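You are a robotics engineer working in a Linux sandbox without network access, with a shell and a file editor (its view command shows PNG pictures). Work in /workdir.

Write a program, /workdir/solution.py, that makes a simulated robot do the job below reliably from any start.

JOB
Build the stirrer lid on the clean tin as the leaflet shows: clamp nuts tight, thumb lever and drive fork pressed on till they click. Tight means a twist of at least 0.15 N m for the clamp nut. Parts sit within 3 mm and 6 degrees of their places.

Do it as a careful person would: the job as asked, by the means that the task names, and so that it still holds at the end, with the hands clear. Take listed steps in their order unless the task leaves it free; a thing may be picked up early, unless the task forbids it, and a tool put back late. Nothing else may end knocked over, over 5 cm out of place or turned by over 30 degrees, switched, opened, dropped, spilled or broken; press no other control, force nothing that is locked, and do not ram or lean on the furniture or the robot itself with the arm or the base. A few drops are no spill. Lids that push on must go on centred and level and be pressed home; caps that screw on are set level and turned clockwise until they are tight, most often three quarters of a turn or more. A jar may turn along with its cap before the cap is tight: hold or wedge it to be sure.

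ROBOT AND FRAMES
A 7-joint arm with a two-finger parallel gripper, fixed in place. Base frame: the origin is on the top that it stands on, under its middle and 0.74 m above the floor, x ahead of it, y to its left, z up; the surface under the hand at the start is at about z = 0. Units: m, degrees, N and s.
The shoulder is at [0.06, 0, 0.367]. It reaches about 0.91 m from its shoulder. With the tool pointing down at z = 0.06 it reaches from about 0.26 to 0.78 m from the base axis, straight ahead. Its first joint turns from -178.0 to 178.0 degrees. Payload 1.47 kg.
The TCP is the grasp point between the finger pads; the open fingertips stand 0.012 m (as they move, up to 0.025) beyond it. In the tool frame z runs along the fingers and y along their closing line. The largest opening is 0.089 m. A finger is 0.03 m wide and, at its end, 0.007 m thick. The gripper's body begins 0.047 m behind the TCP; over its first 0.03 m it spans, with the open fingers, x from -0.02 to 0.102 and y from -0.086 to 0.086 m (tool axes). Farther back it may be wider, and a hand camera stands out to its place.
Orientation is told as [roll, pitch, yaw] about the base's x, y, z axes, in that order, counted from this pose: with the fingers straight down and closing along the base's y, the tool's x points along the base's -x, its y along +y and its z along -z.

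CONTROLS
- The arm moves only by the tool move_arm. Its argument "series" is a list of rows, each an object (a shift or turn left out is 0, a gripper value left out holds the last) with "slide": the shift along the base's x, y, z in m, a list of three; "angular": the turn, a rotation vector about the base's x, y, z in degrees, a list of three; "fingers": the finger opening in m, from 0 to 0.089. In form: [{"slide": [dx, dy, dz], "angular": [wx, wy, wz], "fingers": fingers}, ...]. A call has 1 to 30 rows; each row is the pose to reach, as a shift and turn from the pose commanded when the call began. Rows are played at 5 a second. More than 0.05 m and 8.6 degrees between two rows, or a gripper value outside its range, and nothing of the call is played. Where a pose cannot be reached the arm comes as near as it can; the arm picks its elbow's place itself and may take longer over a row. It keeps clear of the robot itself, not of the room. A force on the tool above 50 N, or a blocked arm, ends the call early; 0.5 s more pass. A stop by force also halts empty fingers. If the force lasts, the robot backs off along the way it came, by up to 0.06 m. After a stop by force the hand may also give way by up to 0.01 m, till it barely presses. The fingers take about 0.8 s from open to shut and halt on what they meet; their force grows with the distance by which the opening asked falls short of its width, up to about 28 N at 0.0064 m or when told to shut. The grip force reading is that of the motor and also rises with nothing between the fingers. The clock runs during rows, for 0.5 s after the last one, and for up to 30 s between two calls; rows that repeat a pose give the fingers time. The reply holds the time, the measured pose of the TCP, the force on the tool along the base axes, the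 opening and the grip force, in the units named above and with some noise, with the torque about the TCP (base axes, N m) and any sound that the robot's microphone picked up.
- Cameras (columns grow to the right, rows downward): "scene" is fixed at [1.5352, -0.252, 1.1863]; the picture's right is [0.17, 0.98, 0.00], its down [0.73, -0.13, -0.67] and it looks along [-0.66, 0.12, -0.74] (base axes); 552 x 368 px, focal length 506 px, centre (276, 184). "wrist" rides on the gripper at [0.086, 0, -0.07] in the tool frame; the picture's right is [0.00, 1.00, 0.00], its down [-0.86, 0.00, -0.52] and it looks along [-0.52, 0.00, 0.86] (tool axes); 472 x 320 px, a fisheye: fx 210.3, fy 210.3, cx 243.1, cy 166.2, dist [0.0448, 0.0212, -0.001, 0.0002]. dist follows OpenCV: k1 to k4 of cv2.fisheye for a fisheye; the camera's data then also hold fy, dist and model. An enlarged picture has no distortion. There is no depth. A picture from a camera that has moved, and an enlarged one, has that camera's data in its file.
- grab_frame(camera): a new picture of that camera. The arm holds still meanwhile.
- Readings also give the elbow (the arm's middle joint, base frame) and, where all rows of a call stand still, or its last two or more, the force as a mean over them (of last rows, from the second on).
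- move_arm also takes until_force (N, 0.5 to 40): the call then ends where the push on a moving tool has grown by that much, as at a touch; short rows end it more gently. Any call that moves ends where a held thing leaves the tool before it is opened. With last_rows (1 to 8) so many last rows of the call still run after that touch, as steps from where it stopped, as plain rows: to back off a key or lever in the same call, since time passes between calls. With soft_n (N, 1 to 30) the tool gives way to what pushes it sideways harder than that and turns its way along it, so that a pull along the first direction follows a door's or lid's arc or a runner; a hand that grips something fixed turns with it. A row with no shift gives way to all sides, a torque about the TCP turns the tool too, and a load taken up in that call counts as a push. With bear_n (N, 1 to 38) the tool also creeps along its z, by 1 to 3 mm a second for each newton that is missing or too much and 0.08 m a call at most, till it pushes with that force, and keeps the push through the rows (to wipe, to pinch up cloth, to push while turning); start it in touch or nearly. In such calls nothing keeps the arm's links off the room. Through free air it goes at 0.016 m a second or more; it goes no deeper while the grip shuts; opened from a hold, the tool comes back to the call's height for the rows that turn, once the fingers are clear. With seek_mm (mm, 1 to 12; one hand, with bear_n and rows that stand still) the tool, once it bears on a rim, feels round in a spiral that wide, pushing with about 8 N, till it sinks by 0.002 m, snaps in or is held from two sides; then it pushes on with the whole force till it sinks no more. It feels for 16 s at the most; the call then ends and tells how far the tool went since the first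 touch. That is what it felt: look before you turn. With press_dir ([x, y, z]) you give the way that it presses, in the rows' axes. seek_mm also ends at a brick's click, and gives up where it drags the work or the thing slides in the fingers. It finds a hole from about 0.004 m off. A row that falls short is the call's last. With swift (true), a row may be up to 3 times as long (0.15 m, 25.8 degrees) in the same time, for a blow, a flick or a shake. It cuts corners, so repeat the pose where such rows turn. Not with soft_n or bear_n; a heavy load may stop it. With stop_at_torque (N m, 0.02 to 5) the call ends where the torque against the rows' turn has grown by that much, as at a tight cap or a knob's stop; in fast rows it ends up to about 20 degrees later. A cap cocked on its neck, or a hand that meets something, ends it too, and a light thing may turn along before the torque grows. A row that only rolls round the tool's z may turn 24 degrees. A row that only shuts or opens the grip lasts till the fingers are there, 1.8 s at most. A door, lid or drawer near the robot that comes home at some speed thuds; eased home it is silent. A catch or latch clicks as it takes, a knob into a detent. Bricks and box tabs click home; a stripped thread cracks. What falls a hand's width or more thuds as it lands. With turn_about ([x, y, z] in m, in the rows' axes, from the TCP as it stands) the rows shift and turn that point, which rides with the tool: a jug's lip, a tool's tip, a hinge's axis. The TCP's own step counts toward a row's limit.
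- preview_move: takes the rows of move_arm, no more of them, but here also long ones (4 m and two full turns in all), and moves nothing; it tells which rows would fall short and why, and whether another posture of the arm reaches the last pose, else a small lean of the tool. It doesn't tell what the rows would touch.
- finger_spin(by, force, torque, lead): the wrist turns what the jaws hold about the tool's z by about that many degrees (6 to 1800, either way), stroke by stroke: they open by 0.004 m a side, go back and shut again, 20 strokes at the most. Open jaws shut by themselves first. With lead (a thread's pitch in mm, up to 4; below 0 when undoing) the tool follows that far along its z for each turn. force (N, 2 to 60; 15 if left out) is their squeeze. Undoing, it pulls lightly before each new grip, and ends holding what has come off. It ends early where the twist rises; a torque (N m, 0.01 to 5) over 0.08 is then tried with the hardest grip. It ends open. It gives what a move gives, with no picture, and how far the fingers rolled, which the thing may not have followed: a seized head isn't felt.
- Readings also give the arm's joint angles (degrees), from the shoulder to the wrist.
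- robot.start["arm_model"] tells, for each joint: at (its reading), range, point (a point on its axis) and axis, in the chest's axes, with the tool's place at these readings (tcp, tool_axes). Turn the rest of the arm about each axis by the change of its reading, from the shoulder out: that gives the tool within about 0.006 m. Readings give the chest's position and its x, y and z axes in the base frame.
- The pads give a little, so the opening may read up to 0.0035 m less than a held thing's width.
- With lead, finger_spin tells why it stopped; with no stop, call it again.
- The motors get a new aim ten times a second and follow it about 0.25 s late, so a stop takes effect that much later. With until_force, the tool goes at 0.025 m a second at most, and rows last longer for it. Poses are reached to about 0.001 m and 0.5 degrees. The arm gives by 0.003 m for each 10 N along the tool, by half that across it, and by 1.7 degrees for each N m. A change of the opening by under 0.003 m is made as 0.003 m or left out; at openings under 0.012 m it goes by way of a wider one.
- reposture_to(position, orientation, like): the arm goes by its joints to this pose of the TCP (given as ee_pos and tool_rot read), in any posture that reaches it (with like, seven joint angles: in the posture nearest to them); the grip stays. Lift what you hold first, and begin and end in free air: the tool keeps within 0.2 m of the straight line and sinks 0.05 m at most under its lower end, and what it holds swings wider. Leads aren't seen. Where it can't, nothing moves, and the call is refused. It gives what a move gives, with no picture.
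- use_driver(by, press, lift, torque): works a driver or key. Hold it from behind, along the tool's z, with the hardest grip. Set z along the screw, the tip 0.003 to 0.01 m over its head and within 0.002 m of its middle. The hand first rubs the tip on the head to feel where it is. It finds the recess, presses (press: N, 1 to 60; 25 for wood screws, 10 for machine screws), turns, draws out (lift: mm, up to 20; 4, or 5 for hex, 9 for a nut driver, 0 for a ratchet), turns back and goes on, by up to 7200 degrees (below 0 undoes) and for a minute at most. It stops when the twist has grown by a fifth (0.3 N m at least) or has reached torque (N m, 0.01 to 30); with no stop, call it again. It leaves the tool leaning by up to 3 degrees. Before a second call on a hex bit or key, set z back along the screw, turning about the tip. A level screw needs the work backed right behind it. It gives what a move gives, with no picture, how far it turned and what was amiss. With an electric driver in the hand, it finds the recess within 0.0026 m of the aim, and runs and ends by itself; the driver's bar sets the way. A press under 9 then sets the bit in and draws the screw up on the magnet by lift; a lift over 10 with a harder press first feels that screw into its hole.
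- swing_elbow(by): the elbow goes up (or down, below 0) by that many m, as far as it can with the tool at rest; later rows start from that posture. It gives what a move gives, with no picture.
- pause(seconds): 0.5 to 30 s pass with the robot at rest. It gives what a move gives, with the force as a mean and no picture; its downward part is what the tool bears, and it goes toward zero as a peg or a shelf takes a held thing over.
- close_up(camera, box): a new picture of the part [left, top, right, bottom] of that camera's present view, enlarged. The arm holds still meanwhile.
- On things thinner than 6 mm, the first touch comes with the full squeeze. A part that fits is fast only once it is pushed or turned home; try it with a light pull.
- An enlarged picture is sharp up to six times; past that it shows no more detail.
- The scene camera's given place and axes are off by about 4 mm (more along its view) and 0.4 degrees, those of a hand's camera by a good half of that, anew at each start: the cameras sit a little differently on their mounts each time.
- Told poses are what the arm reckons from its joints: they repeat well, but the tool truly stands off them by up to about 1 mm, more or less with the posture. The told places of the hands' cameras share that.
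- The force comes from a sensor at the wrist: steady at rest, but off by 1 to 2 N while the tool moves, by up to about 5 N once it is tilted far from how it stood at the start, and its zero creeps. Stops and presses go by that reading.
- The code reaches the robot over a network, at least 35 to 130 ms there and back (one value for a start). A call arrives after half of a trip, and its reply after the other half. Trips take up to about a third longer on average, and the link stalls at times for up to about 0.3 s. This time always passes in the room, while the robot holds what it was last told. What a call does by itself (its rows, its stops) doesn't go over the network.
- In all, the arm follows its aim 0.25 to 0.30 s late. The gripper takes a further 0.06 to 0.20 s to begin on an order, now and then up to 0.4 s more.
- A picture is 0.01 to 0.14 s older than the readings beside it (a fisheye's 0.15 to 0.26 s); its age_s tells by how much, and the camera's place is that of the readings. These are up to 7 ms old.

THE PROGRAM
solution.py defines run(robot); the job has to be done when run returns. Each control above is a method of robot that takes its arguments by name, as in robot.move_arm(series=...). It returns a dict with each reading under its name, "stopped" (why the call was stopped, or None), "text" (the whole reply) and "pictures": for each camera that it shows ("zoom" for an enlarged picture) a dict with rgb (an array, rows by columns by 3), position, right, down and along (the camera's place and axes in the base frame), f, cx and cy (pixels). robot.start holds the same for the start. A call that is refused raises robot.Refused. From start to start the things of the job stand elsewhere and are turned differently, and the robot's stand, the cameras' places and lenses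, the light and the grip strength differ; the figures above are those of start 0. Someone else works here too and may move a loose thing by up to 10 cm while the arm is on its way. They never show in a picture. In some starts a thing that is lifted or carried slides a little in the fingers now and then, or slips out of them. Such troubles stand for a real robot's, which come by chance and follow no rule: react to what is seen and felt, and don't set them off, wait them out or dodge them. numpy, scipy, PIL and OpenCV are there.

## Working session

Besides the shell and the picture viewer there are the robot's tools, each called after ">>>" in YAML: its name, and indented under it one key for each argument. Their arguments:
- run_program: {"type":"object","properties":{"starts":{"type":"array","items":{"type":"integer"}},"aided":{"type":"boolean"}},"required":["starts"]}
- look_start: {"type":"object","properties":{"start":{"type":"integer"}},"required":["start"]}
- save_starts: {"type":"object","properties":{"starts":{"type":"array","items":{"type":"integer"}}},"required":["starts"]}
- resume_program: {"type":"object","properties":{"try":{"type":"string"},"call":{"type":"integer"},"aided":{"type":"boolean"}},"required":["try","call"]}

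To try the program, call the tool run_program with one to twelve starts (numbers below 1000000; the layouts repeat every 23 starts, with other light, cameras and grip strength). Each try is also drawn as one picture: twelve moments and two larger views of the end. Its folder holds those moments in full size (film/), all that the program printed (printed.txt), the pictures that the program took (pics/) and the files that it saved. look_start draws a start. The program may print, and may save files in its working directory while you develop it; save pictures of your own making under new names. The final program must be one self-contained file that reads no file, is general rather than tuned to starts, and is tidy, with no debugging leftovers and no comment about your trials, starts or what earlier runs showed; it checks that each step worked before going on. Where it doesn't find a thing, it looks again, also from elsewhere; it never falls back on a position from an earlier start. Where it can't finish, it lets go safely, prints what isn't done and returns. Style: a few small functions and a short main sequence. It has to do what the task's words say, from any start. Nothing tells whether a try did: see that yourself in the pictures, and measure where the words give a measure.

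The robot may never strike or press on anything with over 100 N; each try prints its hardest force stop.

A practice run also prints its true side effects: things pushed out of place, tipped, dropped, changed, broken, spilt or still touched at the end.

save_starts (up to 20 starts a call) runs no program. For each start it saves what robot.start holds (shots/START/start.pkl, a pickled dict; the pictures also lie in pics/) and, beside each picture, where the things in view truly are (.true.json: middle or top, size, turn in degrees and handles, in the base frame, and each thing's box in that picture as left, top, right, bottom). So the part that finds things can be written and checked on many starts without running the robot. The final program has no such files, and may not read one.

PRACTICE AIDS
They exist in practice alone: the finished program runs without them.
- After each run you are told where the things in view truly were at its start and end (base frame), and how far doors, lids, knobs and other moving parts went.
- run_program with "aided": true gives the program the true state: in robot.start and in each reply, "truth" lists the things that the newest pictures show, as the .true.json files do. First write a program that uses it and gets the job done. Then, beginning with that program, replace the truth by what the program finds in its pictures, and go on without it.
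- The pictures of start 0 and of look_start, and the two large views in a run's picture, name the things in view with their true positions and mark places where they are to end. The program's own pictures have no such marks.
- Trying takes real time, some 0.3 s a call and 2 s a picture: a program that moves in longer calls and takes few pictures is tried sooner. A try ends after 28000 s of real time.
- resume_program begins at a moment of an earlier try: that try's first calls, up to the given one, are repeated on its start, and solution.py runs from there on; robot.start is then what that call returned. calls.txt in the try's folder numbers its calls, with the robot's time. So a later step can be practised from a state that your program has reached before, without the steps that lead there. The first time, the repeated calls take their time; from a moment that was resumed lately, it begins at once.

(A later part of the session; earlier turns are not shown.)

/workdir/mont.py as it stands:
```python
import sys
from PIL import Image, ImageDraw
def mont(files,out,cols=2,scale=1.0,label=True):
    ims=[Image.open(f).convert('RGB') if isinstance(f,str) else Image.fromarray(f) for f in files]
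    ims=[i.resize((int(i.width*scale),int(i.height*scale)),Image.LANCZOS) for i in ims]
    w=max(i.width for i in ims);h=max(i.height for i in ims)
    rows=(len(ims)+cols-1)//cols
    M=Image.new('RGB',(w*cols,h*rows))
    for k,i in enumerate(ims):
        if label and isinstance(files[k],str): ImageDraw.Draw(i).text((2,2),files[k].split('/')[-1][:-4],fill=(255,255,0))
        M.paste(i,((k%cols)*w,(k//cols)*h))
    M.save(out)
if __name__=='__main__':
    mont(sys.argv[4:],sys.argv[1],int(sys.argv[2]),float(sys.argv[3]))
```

```bash
cd /workdir; cat > lib0.py <<'EOF'
import numpy as np, pickle
from scipy.spatial.transform import Rotation as Rot
R0=np.diag([-1.,1,-1])
def rv(v): return Rot.from_rotvec(v,degrees=True).as_matrix()
def pose(p=(0,0,0),R=np.eye(3)):
    T=np.eye(4);T[:3,:3]=R;T[:3,3]=p;return T
def tool(p,yaw=0,pitch=0,roll=0):
    return pose(p,rv([0,0,yaw])@rv([0,pitch,0])@rv([roll,0,0])@R0)
def read(r): return pose(r['ee_pos'],Rot.from_euler('xyz',r['tool_rot'],degrees=True).as_matrix()@R0)
def rpy(T): return Rot.from_matrix(T[:3,:3]@R0).as_euler('xyz',degrees=True).tolist()
class Arm:
    def __init__(s,st):
        m=st['arm_model'];s.q0=np.radians(m['at']);s.lim=np.radians(m['range'])
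        c=np.array(st['chest position']);s.pt=np.array(m['point'])+c;s.ax=np.array(m['axis']);s.ax/=np.linalg.norm(s.ax,axis=1)[:,None]
        s.T0=pose(np.array(m['tcp'])+c,np.array(m['tool_axes']).T)
    def fk(s,q):
        q=np.atleast_2d(q);n=len(q);R=np.tile(np.eye(3),(n,1,1));t=np.zeros((n,3));P=[];A=[]
        for i in range(7):
            P.append(R@s.pt[i]+t);A.append(R@s.ax[i])
            Ri=Rot.from_rotvec((q[:,i]-s.q0[i])[:,None]*s.ax[i]).as_matrix()
            R=R@Ri;t=P[-1]-R@s.pt[i]
        return R@s.T0[:3,3]+t,R@s.T0[:3,:3],np.stack(P,1),np.stack(A,1)
    def ik(s,T,q=None,it=60):
        T=T.reshape(-1,4,4);n=len(T)
        if q is None:
            az=np.arctan2(T[:,1,3],T[:,0,3]-.06);yaw=np.arctan2(-T[:,1,0],-T[:,0,0])
            q=np.tile(np.radians([0,10,0,90,0,80,0.]),(n,1));q[:,0]=az;q[:,6]=(az-yaw)%(2*np.pi)-np.pi
        q=np.array(q,float).reshape(-1,7).copy()
        W=np.array([1,1,.3,1,1,1,1])
        for k in range(it):
            p,R,P,A=s.fk(q)
            e=np.c_[T[:,:3,3]-p,.3*Rot.from_matrix(T[:,:3,:3]@R.transpose(0,2,1)).as_rotvec()]
            J=np.concatenate([np.cross(A,p[:,None]-P),.3*A],2).transpose(0,2,1)*W
            dq=W*(J.transpose(0,2,1)@np.linalg.solve(J@J.transpose(0,2,1)+1e-3*np.eye(6),e[...,None]))[...,0]
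            dq*=np.minimum(1,.3/(np.abs(dq).max(1,keepdims=True)+1e-9))
            q=np.clip(q+dq,s.lim[:,0]+.03,s.lim[:,1]-.03)
        return q,np.linalg.norm(e,axis=1)
class Bot:
    def __init__(s,robot,start=None):
        s.r=robot;s.last=robot.start;s.arm=Arm(start or robot.start);s.log=[]
    @property
    def T(s): return read(s.last)
    def call(s,name,**k):
        r=getattr(s.r,name)(**k)
        if 'ee_pos' in r: s.last=r
        return r
    def show(s,tag=''):
        r=s.last;print(tag,*[f'{k}={r.get(k)}' for k in ['t','ee_pos','tool_rot','ft_force','ft_torque','width','gripper_force','joint angles','stopped']])
    def line(s,T,step=.04,ang=7,fingers=None,hold=0,**k):
        C=s.T;d=T[:3,3]-C[:3,3];w=Rot.from_matrix(T[:3,:3]@C[:3,:3].T).as_rotvec(degrees=True)
        n=int(max(1,np.ceil(np.linalg.norm(d)/step),np.ceil(np.linalg.norm(w)/ang)))
        done=0
        while done<n:
            m=min(30-hold,n-done)
            rows=[dict(slide=(d*i/n).tolist(),angular=(w*i/n).tolist()) for i in list(range(1,m+1))+[m]*hold]
            if fingers is not None:
                for r in rows:r['fingers']=fingers
            r=s.call('move_arm',series=rows,**k);done+=m
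            if r['stopped']:break
        return r
    def grip(s,w): return s.call('move_arm',series=[dict(fingers=w)])
    def jump(s,T):
        q,e=s.arm.ik(T)
        if e[0]>.003: print('ik fail',e);return None
        return s.call('reposture_to',position=T[:3,3].tolist(),orientation=rpy(T),like=np.degrees(q[0]).tolist())
    def go(s,T,zc=.33):
        C=s.T.copy()
        if C[2,3]<zc-.01: C[2,3]=zc;s.line(C)
        U=T.copy();U[2,3]=max(zc,T[2,3])
        if s.arm.ik(T)[1][0]>.003: print('unreach');return None
        if s.jump(U) is None:return None
        return s.line(T,hold=1)
    def frame(s,cam='wrist'):
        r=s.call('grab_frame',camera=cam);s.cam=r['pictures'][cam];s.log.append(dict(s.cam,T=s.T,truth=r.get('truth'),q=s.last['joint angles']));return s.cam
    def zoom(s,p,k=6,cam='wrist'):
        if cam=='wrist':
            T=s.T;c=(np.linalg.inv(T@MOUNT)@np.r_[p,1])[:3];r=np.hypot(*c[:2]);th=np.arctan2(r,c[2]);th*=1+.0448*th**2+.0212*th**4
            u,v=np.array([243.1,166.2])+210.3*th*c[:2]/r;w,h=236/k,160/k
            u=np.clip(u,w,472-w);v=np.clip(v,h,320-h)
        else:
            c=s.r.start['pictures']['scene'];d=p-c['position'];z=d@c['along'];u=c['cx']+c['f']*(d@c['right'])/z;v=c['cy']+c['f']*(d@c['down'])/z;w,h=276/k,184/k
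            u=np.clip(u,w,552-w);v=np.clip(v,h,368-h)
        r=s.call('close_up',camera=cam,box=[u-w,v-h,u+w,v+h]);z=r['pictures']['zoom']
        s.log.append(dict(z,T=s.T,aim=np.array(p),cam=cam,truth=r.get('truth'),q=s.last['joint angles'],width=s.last['width']));return z
    def save(s,n='log.pkl'): pickle.dump(s.log,open(n,'wb'))
MOUNT=pose([.086,0,-.07],np.array([[0,1,0],[-.8557,0,-.5175],[-.5175,0,.8557]]).T)
EOF
cat > solution.py <<'EOF'
import sys,os,time
sys.path.insert(0,'/workdir')
from lib0 import *
def run(robot):
    print(os.getcwd(),os.cpu_count())
    b=Bot(robot);t=time.time()
    r=b.line(tool([.4,.1,.35]));print(r['text'],list(r['pictures']),time.time()-t);t=time.time()
    r=b.jump(tool([.5,-.05,.3],180));print(r['text'],list(r['pictures']),time.time()-t);t=time.time()
    r=robot.grab_frame(camera='wrist');print(r['text'],r.keys(),time.time()-t);t=time.time()
    r=robot.close_up(camera='wrist',box=[100,100,200,200]);print(r['text'],r.keys(),{k:(v if k!='rgb' else v.shape) for k,v in r['pictures']['zoom'].items()},time.time()-t);t=time.time()
    r=robot.close_up(camera='wrist',box=[0,0,472,320]);print(r['text'],r.keys(),{k:(v if k!='rgb' else v.shape) for k,v in r['pictures']['zoom'].items()},time.time()-t);t=time.time()
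    r=robot.close_up(camera='wrist',box=[0,0,100,60]);print(r['text'],r.keys(),{k:(v if k!='rgb' else v.shape) for k,v in r['pictures']['zoom'].items()},time.time()-t);t=time.time()
    r=robot.preview_move(series=[dict(slide=[.4,0,-.1])]);print(r)
    for w in [.089,.04,.02,0]:
        r=b.grip(w);print(r['text'],time.time()-t);t=time.time()
        b.zoom(b.T[:3,3],3)
    b.grip(.089)
    for yaw,w in [(170,.089),(170,.03),(100,.03),(100,.089)]:
        b.line(tool([.62,-.1,.25],yaw),fingers=w,hold=3);b.show()
        b.zoom(b.T[:3,3]+[0,0,.09],3,'scene')
    b.save()
EOF
```

```text
(no output)
```

>>> run_program:
  starts: [2]

```text
start 2: the program ran to its end; ended at 23 s after 24 calls; force stops 0; side effects: none; picture: runs/003_start2/film.png
truly, at the start (base frame, m): stirrer paddle middle [0.274, -0.022, 0.092], turned -135.0 degrees; stirrer lid middle [0.838, -0.286, 0.027], turned -158.0 degrees; shaft seal middle [0.598, -0.225, 0.007], turned 126.0 degrees; rim clamp middle [0.603, 0.054, 0.007], turned 63.0 degrees; rim clamp middle [0.282, 0.28, 0.007], turned 165.0 degrees; rim clamp middle [0.311, 0.117, 0.007], turned -48.0 degrees; rim clamp middle [0.635, 0.117, 0.007], turned 17.0 degrees; pouring slide middle [0.363, 0.021, 0.012], turned -36.0 degrees; lever spring middle [0.409, 0.185, 0.009], turned 84.0 degrees; clamp nut middle [0.577, 0.146, 0.011], turned -174.0 degrees; clamp nut middle [0.324, 0.209, 0.011], turned 7.0 degrees; clamp nut middle [0.368, 0.411, 0.011], turned -58.0 degrees; clamp nut middle [0.451, 0.119, 0.011], turned 80.0 degrees; thumb lever middle [0.785, -0.038, 0.006], turned -162.0 degrees; drive fork middle [0.627, -0.112, 0.008], turned 158.0 degrees; clamp rest middle [0.424, 0.255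, 0.006], turned 135.0 degrees
truly, at the end (base frame, m): stirrer paddle middle [0.274, -0.022, 0.092], turned -135.0 degrees; stirrer lid middle [0.838, -0.286, 0.027], turned -158.0 degrees; shaft seal middle [0.598, -0.225, 0.007], turned 126.0 degrees; rim clamp middle [0.603, 0.054, 0.007], turned 63.0 degrees; rim clamp middle [0.282, 0.28, 0.007], turned 165.0 degrees; rim clamp middle [0.311, 0.117, 0.007], turned -48.0 degrees; rim clamp middle [0.635, 0.117, 0.007], turned 17.0 degrees; pouring slide middle [0.363, 0.021, 0.012], turned -36.0 degrees; lever spring middle [0.409, 0.185, 0.009], turned 84.0 degrees; clamp nut middle [0.577, 0.146, 0.011], turned -174.0 degrees; clamp nut middle [0.324, 0.209, 0.011], turned 7.0 degrees; clamp nut middle [0.368, 0.411, 0.011], turned -58.0 degrees; clamp nut middle [0.451, 0.119, 0.011], turned 80.0 degrees; thumb lever middle [0.785, -0.038, 0.006], turned -162.0 degrees; drive fork middle [0.627, -0.112, 0.008], turned 158.0 degrees; leaflet middle [0.441, -0.306, 0.133], turned 145.0 degrees
-5.9, 125.1, -0.4, 58.2, -6.3]
elbow: [0.0961, -0.006, 0.662]
joints allow a turn about the tool's z of: [180.0, -170.0]
chest position: [0.0, 0.0, 0.367]
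chest axes: [[1.0, 0.0, 0.0], [0.0, 1.0, 0.0], [0.0, 0.0, 1.0]] 1.1241953372955322
t: 10.3
ee_pos: [0.5003, -0.05, 0.2996]
tool_rot: [0.0, -0.2, -179.8]
ft_force: [0.2, 0.2, -0.2]
mean force: [0.17, 0.16, -0.31]
ft_torque: [-0.03, 0.02, -0.01]
width: 0.0399
gripper_force: 0.0
joint angles: [-0.5, -3.2, -5.9, 125.1, -0.4, 58.2, -6.3]
elbow: [0.0961, -0.006, 0.662]
joints allow a turn about the tool's z of: [180.0, -170.0]
chest position: [0.0, 0.0, 0.367]
chest axes: [[1.0, 0.0, 0.0], [0.0, 1.0, 0.0], [0.0, 0.0, 1.0]] 1.7713091373443604
t: 11.7
ee_pos: [0.5003, -0.05, 0.2996]
tool_rot: [0.0, -0.2, -179.8]
ft_force: [0.3, 0.3, -0.4]
mean force: [0.21, 0.2, -0.27]
ft_torque: [-0.04, 0.03, 0.0]
width: 0.0201
gripper_force: 0.0
joint angles: [-0.5, -3.2, -5.9, 125.1, -0.4, 58.2, -6.3]
elbow: [0.0961, -0.006, 0.662]
joints allow a turn about the tool's z of: [180.0, -170.0]
chest position: [0.0, 0.0, 0.367]
chest axes: [[1.0, 0.0, 0.0], [0.0, 1.0, 0.0], [0.0, 0.0, 1.0]] 1.5586411952972412
t: 13.0
ee_pos: [0.5003, -0.05, 0.2995]
tool_rot: [0.0, -0.2, -179.8]
ft_force: [0.1, 0.1, -0.2]
mean force: [0.18, 0.21, -0.27]
ft_torque: [-0.03, 0.01, -0.01]
width: 0.0
gripper_force: 23.0
joint angles: [-0.4, -3.2, -5.9, 125.1, -0.4, 58.2, -6.3]
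elbow: [0.0961, -0.006, 0.662]
joints allow a turn about the tool's z of: [180.0, -170.0]
chest position: [0.0, 0.0, 0.367]
chest axes: [[1.0, 0.0, 0.0], [0.0, 1.0, 0.0], [0.0, 0.0, 1.0]] 1.4698262214660645
 t=16.8 ee_pos=[0.6194, -0.1001, 0.2507] tool_rot=[-0.2, 0.1, 169.8] ft_force=[0.1, 0.2, -0.4] ft_torque=[-0.03, 0.0, 0.0] width=0.0889 gripper_force=0.0 joint angles=[-8.1, 22.8, -2.4, 99.9, 1.3, 57.3, -0.8] stopped=None
 t=18.3 ee_pos=[0.6206, -0.0998, 0.2497] tool_rot=[0.2, 0.2, 169.8] ft_force=[0.1, 0.0, -0.1] ft_torque=[0.0, 0.02, -0.01] width=0.0304 gripper_force=0.0 joint angles=[-7.9, 22.9, -2.5, 99.9, 1.0, 57.0, -0.5] stopped=None
 t=21.6 ee_pos=[0.6202, -0.1, 0.2499] tool_rot=[-0.1, -0.3, 100.3] ft_force=[0.0, 0.0, -0.1] ft_torque=[0.01, -0.01, 0.0] width=0.0304 gripper_force=0.1 joint angles=[0.8, 23.6, -12.8, 99.5, 6.4, 57.7, 65.3] stopped=None
 t=23.2 ee_pos=[0.6199, -0.1002, 0.2507] tool_rot=[0.0, 0.3, 99.8] ft_force=[-0.4, 0.3, -0.3] ft_torque=[-0.04, -0.06, -0.01] width=0.0889 gripper_force=0.0 joint angles=[1.3, 23.4, -13.1, 99.7, 5.8, 57.4, 66.3] stopped=None
```

```bash
cd /workdir; head -c 3800 runs/003_start2/printed.txt; cat runs/003_start2/calls.txt | head -30; ls runs/003_start2 runs/003_start2/pics | grep -v json | tr '\n' ' '; python3 mont.py tmp/a.png 4 1 runs/003_start2/pics/*zoom.png runs/003_start2/pics/00[1-4]*wrist.png
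```

```text
/workdir/runs/003_start2 2
t: 2.8
ee_pos: [0.4001, 0.0999, 0.35]
tool_rot: [0.0, -0.1, 0.0]
ft_force: [-0.1, -0.1, -0.3]
ft_torque: [0.01, -0.02, 0.0]
width: 0.0889
gripper_force: 0.1
joint angles: [26.8, -23.7, -9.1, 135.9, -4.0, 67.5, -160.0]
elbow: [0.0011, -0.0391, 0.6558]
joints allow a turn about the tool's z of: [360.0, -20.0]
chest position: [0.0, 0.0, 0.367]
chest axes: [[1.0, 0.0, 0.0], [0.0, 1.0, 0.0], [0.0, 0.0, 1.0]] [] 1.4312126636505127
t: 6.6
ee_pos: [0.5003, -0.0491, 0.2999]
tool_rot: [0.0, -0.2, -179.9]
ft_force: [0.0, 0.0, -0.2]
ft_torque: [0.0, 0.0, 0.0]
width: 0.0889
gripper_force: 0.0
joint angles: [-0.4, -3.2, -5.9, 125.1, -0.4, 58.3, -6.1]
elbow: [0.0961, -0.006, 0.662]
chest position: [0.0, 0.0, 0.367]
chest axes: [[1.0, 0.0, 0.0], [0.0, 1.0, 0.0], [0.0, 0.0, 1.0]] [] 2.0709493160247803
taken dict_keys(['stopped', 'text', 'taken', 'pictures']) 0.827303409576416
3.73 times; it has an f, cx and cy of its own dict_keys(['stopped', 'text', '3.73 times; it has an f, cx and cy of its own', 'pictures']) {'position': array([ 0.586 , -0.0492,  0.3695]), 'right': array([ 3.3e-03, -1.0e+00,  8.0e-04]), 'down': array([-0.8547, -0.0023,  0.519 ]), 'along': array([-0.519 , -0.0024, -0.8547]), 'f': 785.0, 'cx': 635.2, 'cy': 309.6, 'age_s': 0.225, 'rgb': (472, 472, 3)} 0.46550631523132324
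0.52 times; it has an f, cx and cy of its own dict_keys(['stopped', 'text', '0.52 times; it has an f, cx and cy of its own', 'pictures']) {'position': array([ 0.586 , -0.0492,  0.3695]), 'right': array([ 3.5e-03, -1.0e+00,  8.0e-04]), 'down': array([-0.8547, -0.0025,  0.519 ]), 'along': array([-0.519 , -0.0025, -0.8547]), 'f': 110.1, 'cx': 235.8, 'cy': 235.8, 'age_s': 0.235, 'rgb': (472, 472, 3)} 0.4532639980316162
1.49 times; it has an f, cx and cy of its own dict_keys(['stopped', 'text', '1.49 times; it has an f, cx and cy of its own', 'pictures']) {'position': array([ 0.586 , -0.0492,  0.3695]), 'right': array([ 3.7e-03, -1.0e+00,  8.0e-04]), 'down': array([-0.8547, -0.0026,  0.519 ]), 'along': array([-0.519 , -0.0026, -0.8547]), 'f': 312.3, 'cx': 669.5, 'cy': 669.5, 'age_s': 0.235, 'rgb': (472, 472, 3)} 0.42014527320861816
{'stopped': None, 'text': 'would fall short: row 1 (row 1: the arm is stretched; short by 0.131 m and 0.0 degrees; no clear posture reaches the last pose from here)', 'would fall short': 'row 1 (row 1: the arm is stretched; short by 0.131 m and 0.0 degrees; no clear posture reaches the last pose from here)', 'pictures': {}}
t: 8.8
ee_pos: [0.5002, -0.0501, 0.2997]
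tool_rot: [0.0, -0.2, -179.8]
ft_force: [0.1, 0.3, -0.3]
mean force: [0.02, -0.02, -0.06]
ft_torque: [-0.05, 0.01, -0.01]
width: 0.0889
gripper_force: 0.1
joint angles: [-0.5, -3.2, -5.9, 125.1, -0.4, 58.2, -6.3]
elbow: [0.0961, -0.006, 0.662]
joints allow a turn about the tool's z of: [180.0, -170.0]
chest position: [0.0, 0.0, 0.367]
chest axes: [[1.0, 0.0, 0.0], [0.0, 1.0, 0.0], [0.0, 0.0, 1.0]] 1.1241953372955322
t: 10.3
ee_pos: [0.5003, -0.05, 0.2996]
tool_rot: [0.0, -0.2, -179.8]
ft_force: [0.2, 0.2, -0.2]
mean force: [0.17, 0.16, -0.31]
ft_torque: [-0.03, 0.02, -0.01]
width: 0.0399
gripper_force: 0.0
joint angles: [-0.5, -3.2, -5.9, 125.1, -0.4, 58.2, -6.3]
elbow: [0.0961, -0.006, 0.662]
joints allow a turn about the tool's z of: [180.0, -170.0]
chest position: [0.0, 0.0, 0.367]
chest axes: [[1.0, 0.0, 0.0], [0.0, 1.0, 0.0], [0.0, 0.0, 1.0]] 1.7713091373443604
t: 11.7
ee_pos: [0.5003, -0.05, 0.2996]
tool_rot: [0.0, -0.2, -179.8]
ft_force: [0.3, 0.3, -0.4]
mean force: [0.21, 0.2, -0.27]
ft_torque: [-0.04, 0.03, 0.0]
width: 0.0201
gripper_force: 0.0
joint angles: [-0.5, -3.2, -5.9, 125.1, -0.4, 58.2, -6.3]
elbow: [0.0961, -0.006, 0.662]
joints allow a turn about the tool's z of: [180.0, -170.0]
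chest position: [0.0, 0.0, 0.367]
chest axes: [[1.0, 0.0,1 2.8 s move_arm
2 6.6 s reposture_to
3 6.7 s grab_frame
4 6.8 s close_up
5 6.9 s close_up
6 7.0 s close_up
7 7.1 s preview_move
8 8.8 s move_arm
9 8.8 s close_up
10 10.3 s move_arm
11 10.4 s close_up
12 11.7 s move_arm
13 11.8 s close_up
14 13.0 s move_arm
15 13.1 s close_up
16 14.8 s move_arm
17 16.8 s move_arm
18 16.9 s close_up
19 18.3 s move_arm
20 18.4 s close_up
21 21.6 s move_arm
22 21.7 s close_up
23 23.2 s move_arm
24 23.3 s close_up
runs/003_start2: calls.txt film film.png log.pkl pics printed.txt solution.py  runs/003_start2/pics: 000_scene.png 000_wrist.png 004_wrist.png 005_zoom.png 006_zoom.png 007_zoom.png 010_zoom.png 012_zoom.png 015_zoom.png 017_zoom.png 021_zoom.png 023_zoom.png 025_zoom.png 028_zoom.png 
```

View /workdir/tmp/a.png

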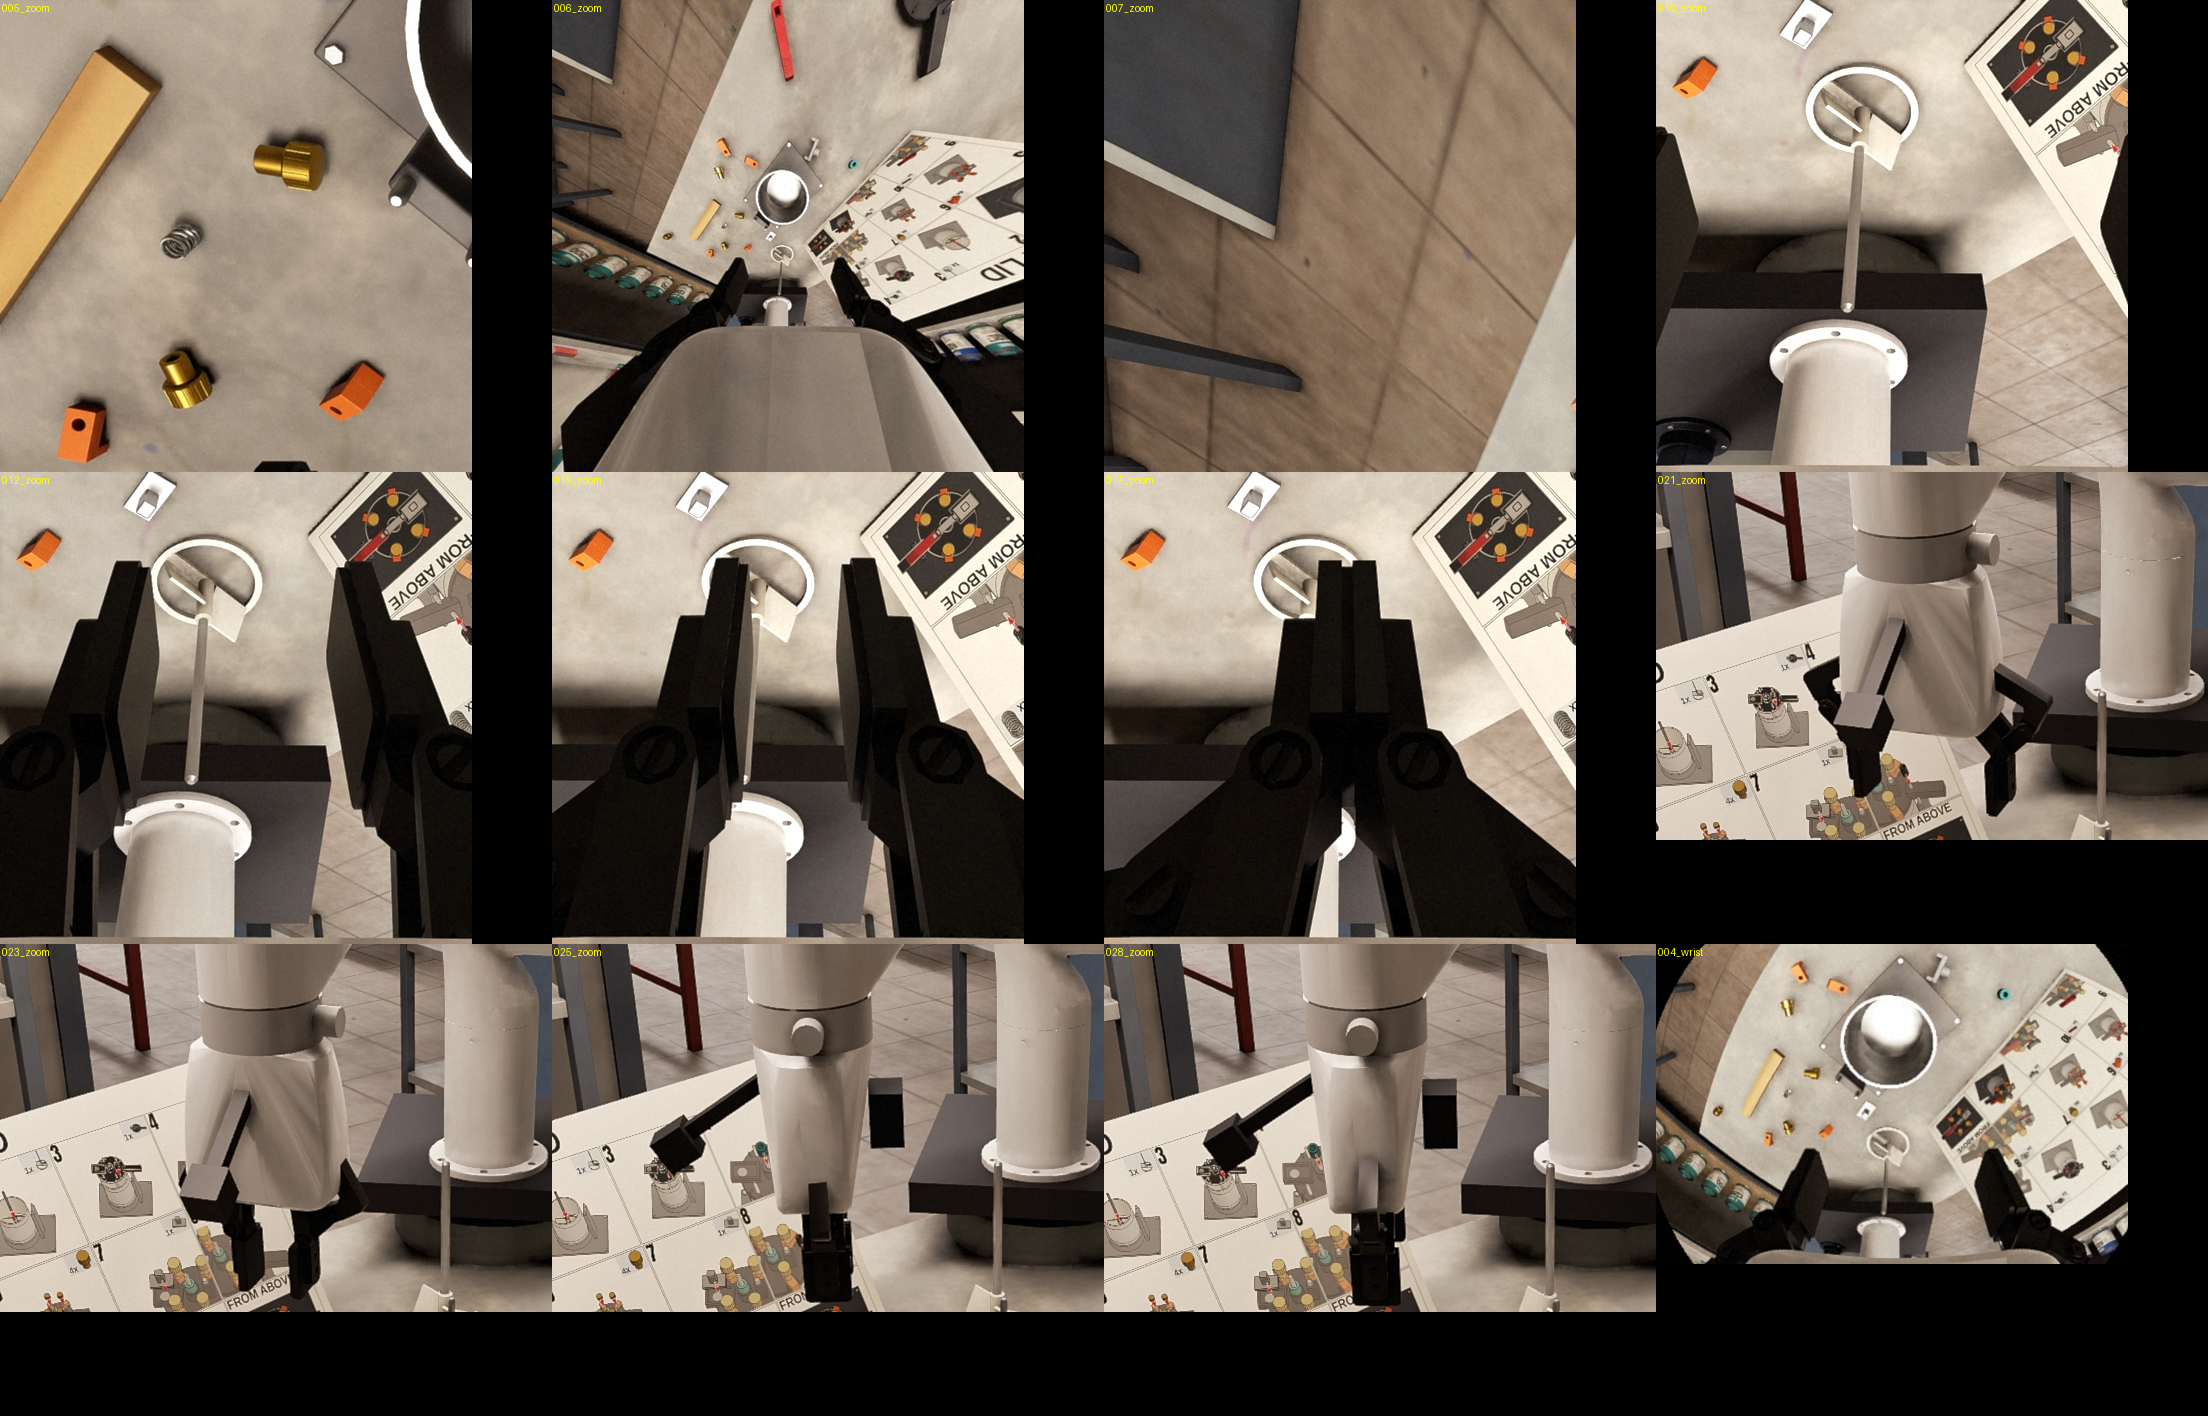

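```bash
cd /workdir; cat > solution.py <<'EOF'
import sys,os,time
sys.path.insert(0,'/workdir')
from lib0 import *
def run(robot):
    b=Bot(robot)
    c=robot.start['pictures']['scene']
    p=c['position']+.80*c['along']
    Z=c['down'];X=-c['along'];R=np.array([X,np.cross(Z,X),Z]).T
    u,s,vt=np.linalg.svd(R);R=u@vt
    b.jump(pose(p+[0,0,.05],R))
    for a in [0,90]:
        T=pose(p,R@rv([0,0,a]))
        for w in [.089,.03,0.]:
            b.line(T,fingers=w,hold=5);b.show()
            b.zoom(p-.03*Z,6,'scene')
            if w==.03:
                b.zoom(p-.13*Z,2,'scene')
    b.save()
EOF
```

```text
(no output)
```

>>> run_program:
  starts: [2]

```text
start 2: the program ran to its end; ended at 18 s after 15 calls; force stops 0; side effects: none; picture: runs/004_start2/film.png
truly, at the start (base frame, m): stirrer paddle middle [0.274, -0.022, 0.092], turned -135.0 degrees; stirrer lid middle [0.838, -0.286, 0.027], turned -158.0 degrees; shaft seal middle [0.598, -0.225, 0.007], turned 126.0 degrees; rim clamp middle [0.603, 0.054, 0.007], turned 63.0 degrees; rim clamp middle [0.282, 0.28, 0.007], turned 165.0 degrees; rim clamp middle [0.311, 0.117, 0.007], turned -48.0 degrees; rim clamp middle [0.635, 0.117, 0.007], turned 17.0 degrees; pouring slide middle [0.363, 0.021, 0.012], turned -36.0 degrees; lever spring middle [0.409, 0.185, 0.009], turned 84.0 degrees; clamp nut middle [0.577, 0.146, 0.011], turned -174.0 degrees; clamp nut middle [0.324, 0.209, 0.011], turned 7.0 degrees; clamp nut middle [0.368, 0.411, 0.011], turned -58.0 degrees; clamp nut middle [0.451, 0.119, 0.011], turned 80.0 degrees; thumb lever middle [0.785, -0.038, 0.006], turned -162.0 degrees; drive fork middle [0.627, -0.112, 0.008], turned 158.0 degrees; clamp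 rest middle [0.424, 0.255, 0.006], turned 135.0 degrees
truly, at the end (base frame, m): stirrer paddle middle [0.274, -0.022, 0.092], turned -135.0 degrees; stirrer lid middle [0.838, -0.286, 0.027], turned -158.0 degrees; shaft seal middle [0.598, -0.225, 0.007], turned 126.0 degrees; rim clamp middle [0.603, 0.054, 0.007], turned 63.0 degrees; rim clamp middle [0.282, 0.28, 0.007], turned 165.0 degrees; rim clamp middle [0.311, 0.117, 0.007], turned -48.0 degrees; rim clamp middle [0.635, 0.117, 0.007], turned 17.0 degrees; pouring slide middle [0.363, 0.021, 0.012], turned -36.0 degrees; lever spring middle [0.409, 0.185, 0.009], turned 84.0 degrees; clamp nut middle [0.577, 0.146, 0.011], turned -174.0 degrees; clamp nut middle [0.324, 0.209, 0.011], turned 7.0 degrees; clamp nut middle [0.368, 0.411, 0.011], turned -58.0 degrees; clamp nut middle [0.451, 0.119, 0.011], turned 80.0 degrees; thumb lever middle [0.785, -0.038, 0.006], turned -162.0 degrees; drive fork middle [0.627, -0.112, 0.008], turned 158.0 degrees
 t=5.2 ee_pos=[0.7901, 0.0225, 0.2438] tool_rot=[0.4, 32.0, -172.1] ft_force=[0.2, 0.2, -1.0] ft_torque=[-0.02, -0.05, -0.01] width=0.0889 gripper_force=0.1 joint angles=[1.2, 37.6, 0.5, 91.1, 7.9, 19.6, -13.0] stopped=None
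 t=7.2 ee_pos=[0.7902, 0.0222, 0.2437] tool_rot=[-0.1, 32.0, -172.3] ft_force=[0.1, 0.3, -0.9] ft_torque=[-0.03, -0.05, -0.02] width=0.03 gripper_force=0.1 joint angles=[0.7, 37.6, 1.1, 91.0, 8.3, 19.7, -13.4] stopped=None
 t=9.2 ee_pos=[0.7902, 0.0221, 0.2437] tool_rot=[-0.1, 32.0, -172.3] ft_force=[0.1, 0.2, -1.1] ft_torque=[-0.03, -0.07, -0.03] width=0.0 gripper_force=21.8 joint angles=[0.7, 37.6, 1.1, 91.0, 8.3, 19.7, -13.4] stopped=None
 t=13.6 ee_pos=[0.7898, 0.0219, 0.2431] tool_rot=[-32.1, -0.1, 97.7] ft_force=[0.0, 0.3, -1.0] ft_torque=[-0.03, -0.08, -0.03] width=0.0889 gripper_force=0.1 joint angles=[15.5, 39.1, -16.6, 89.8, 31.4, 22.7, 61.8] stopped=None
 t=15.5 ee_pos=[0.7899, 0.0226, 0.2443] tool_rot=[-31.6, 0.0, 97.7] ft_force=[0.1, 0.2, -0.9] ft_torque=[-0.01, -0.05, -0.03] width=0.0304 gripper_force=0.1 joint angles=[15.8, 39.2, -17.0, 89.3, 30.9, 23.5, 62.4] stopped=None
 t=17.5 ee_pos=[0.7901, 0.0214, 0.243] tool_rot=[-32.1, 0.0, 97.7] ft_force=[0.2, 0.4, -0.8] ft_torque=[-0.05, -0.04, -0.04] width=0.0 gripper_force=20.6 joint angles=[15.4, 39.1, -16.6, 89.8, 31.4, 22.6, 61.7] stopped=None
```

```bash
cd /workdir; cat > dev.py <<'EOF'
import numpy as np, cv2, pickle
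from PIL import Image
from mont import mont
from lib0 import *
def camT(c): return pose(c['position'],np.array([c['right'],c['down'],c['along']]).T)
def proj(c,P,C=None):
    C=camT(c) if C is None else C
    d=(P-C[:3,3])@C[:3,:3];return d[...,:2]/d[...,2:]*c['f']+[c['cx']-.5,c['cy']-.5]
def plane(c,T,xr,yr,s,C=None,gamma=1,grid=10):
    "picture resampled on the xy plane of T; ranges in mm; s px per mm"
    xs=np.arange(xr[0],xr[1],1/s);ys=np.arange(yr[0],yr[1],1/s)
    X,Y=np.meshgrid(xs,ys);P=(X[...,None]*T[:3,0]+Y[...,None]*T[:3,1])/1000+T[:3,3]
    uv=proj(c,P,C).astype(np.float32)
    im=cv2.remap(c['rgb'],uv[...,0],uv[...,1],cv2.INTER_CUBIC)
    im=(255*(im/255.)**gamma).astype(np.uint8)
    if grid:
        o=im.copy()
        for x in range(int(np.ceil(xr[0]/grid))*grid,int(xr[1]),grid):
            u=int(round((x-xr[0])*s));cv2.line(o,(u,0),(u,9999),(0,255,255),1);cv2.putText(im,str(x),(u+1,10),0,.35,(255,0,0))
        for y in range(int(np.ceil(yr[0]/grid))*grid,int(yr[1]),grid):
            u=int(round((y-yr[0])*s));cv2.line(o,(0,u),(9999,u),(0,255,255),1);cv2.putText(im,str(y),(1,u-1),0,.35,(255,0,0))
        im=cv2.addWeighted(im,.75,o,.25,0)
    return im
EOF
python3 - <<'EOF'
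from dev import *
L=pickle.load(open('runs/004_start2/log.pkl','rb'))
ims=[]
for i,c in enumerate(L):
    T=c['T'];x,y,z=T[:3,:3].T
    P=pose(T[:3,3],np.array([y,z,x]).T if i<4 else np.array([x,z,y]).T)
    ims.append(plane(c,P,(-100,100),(-85,35),4,gamma=.45) if i not in(2,6) else plane(c,P,(-160,160),(-300,35),2.4,gamma=.6,grid=20))
mont([ims[i] for i in (0,1,3,5)],'tmp/a.png',2);mont([ims[2],ims[6]],'tmp/b.png',2)
EOF
```

```text
(no output)
```

View /workdir/tmp/a.png

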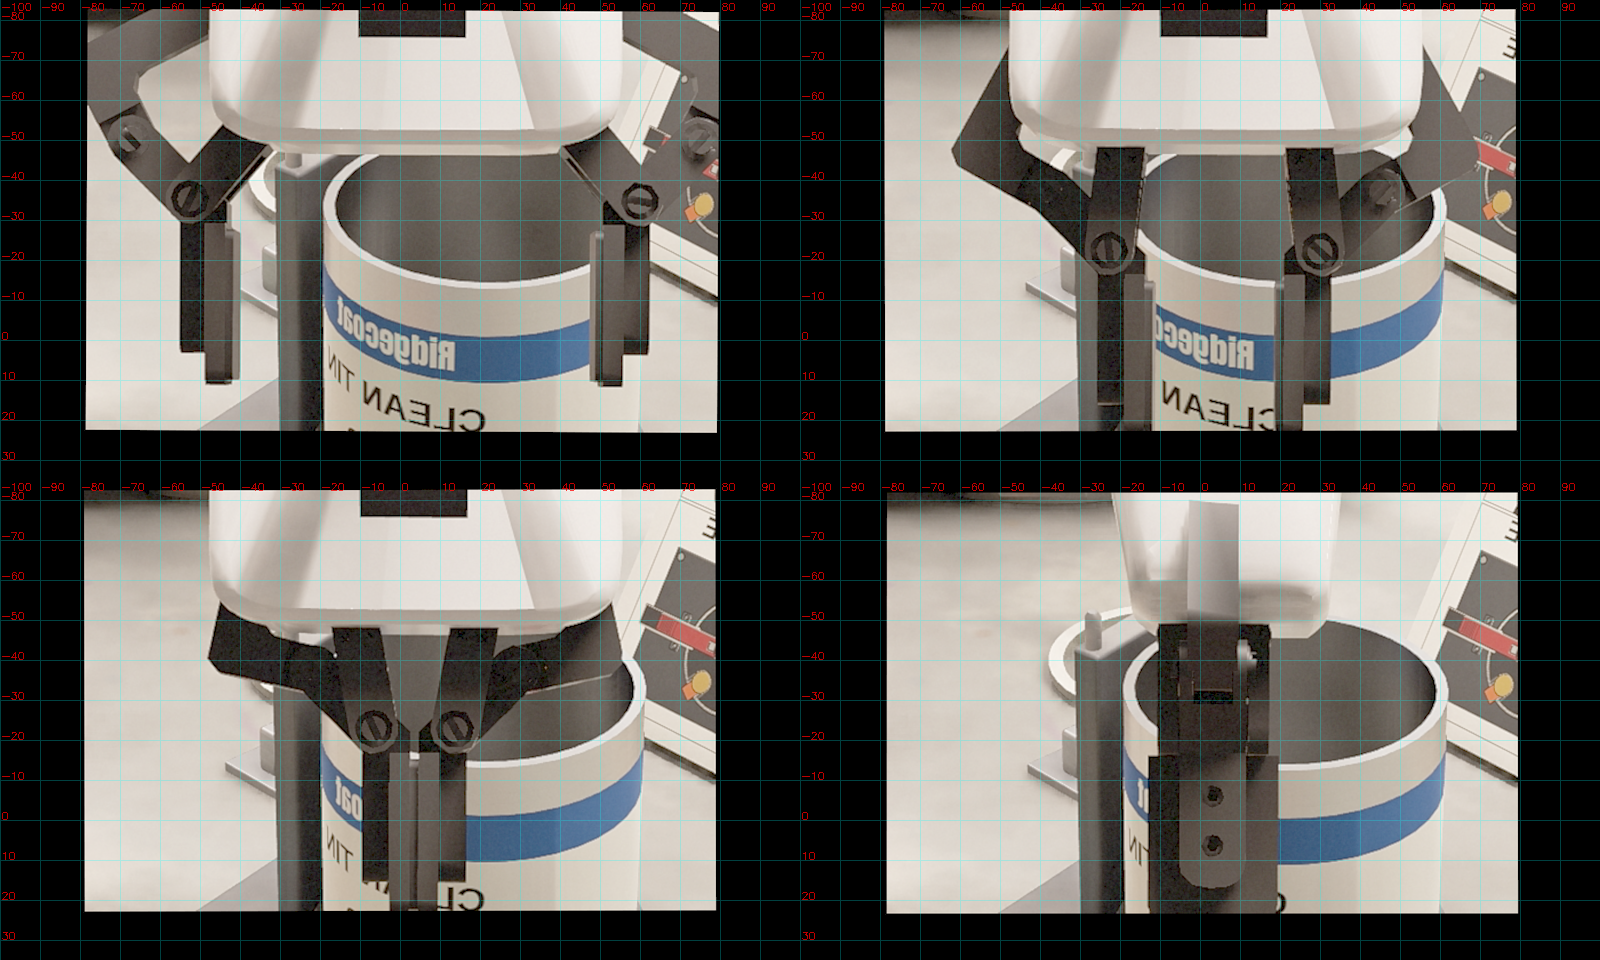

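View /workdir/tmp/b.png

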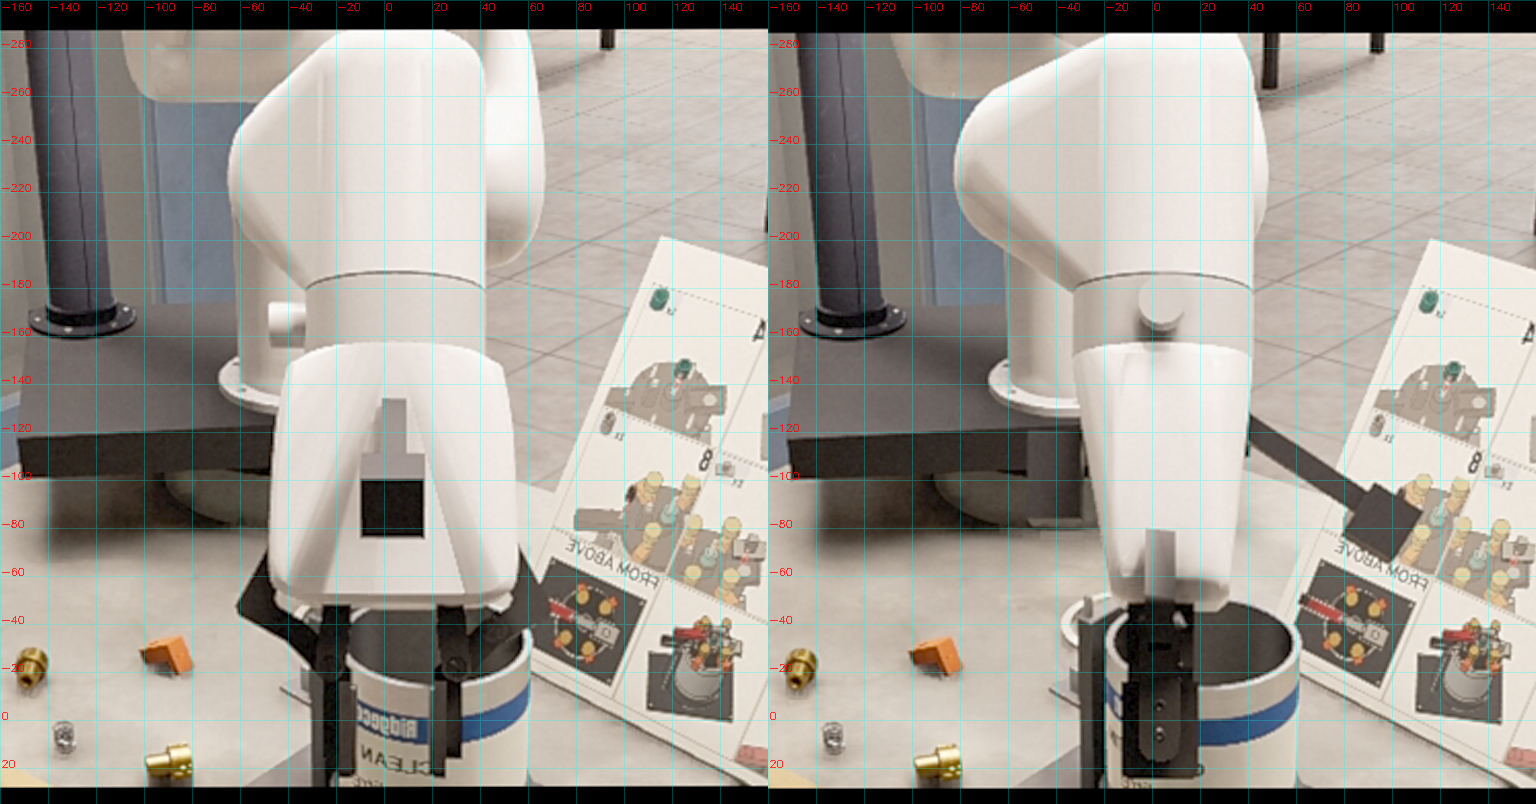

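```bash
cd /workdir; python3 - <<'EOF'
from dev import *
ims=[]
for s in [1,6]:
    c=pickle.load(open(f'shots/{s}/start.pkl','rb'))['pictures']['scene']
    ims.append(plane(c,pose([0,0,0],np.diag([1,1,1.])),(-100,950),(-650,550),.8,grid=100))
mont(ims,'tmp/a.png',2)
EOF
```

```text
(no output)
```

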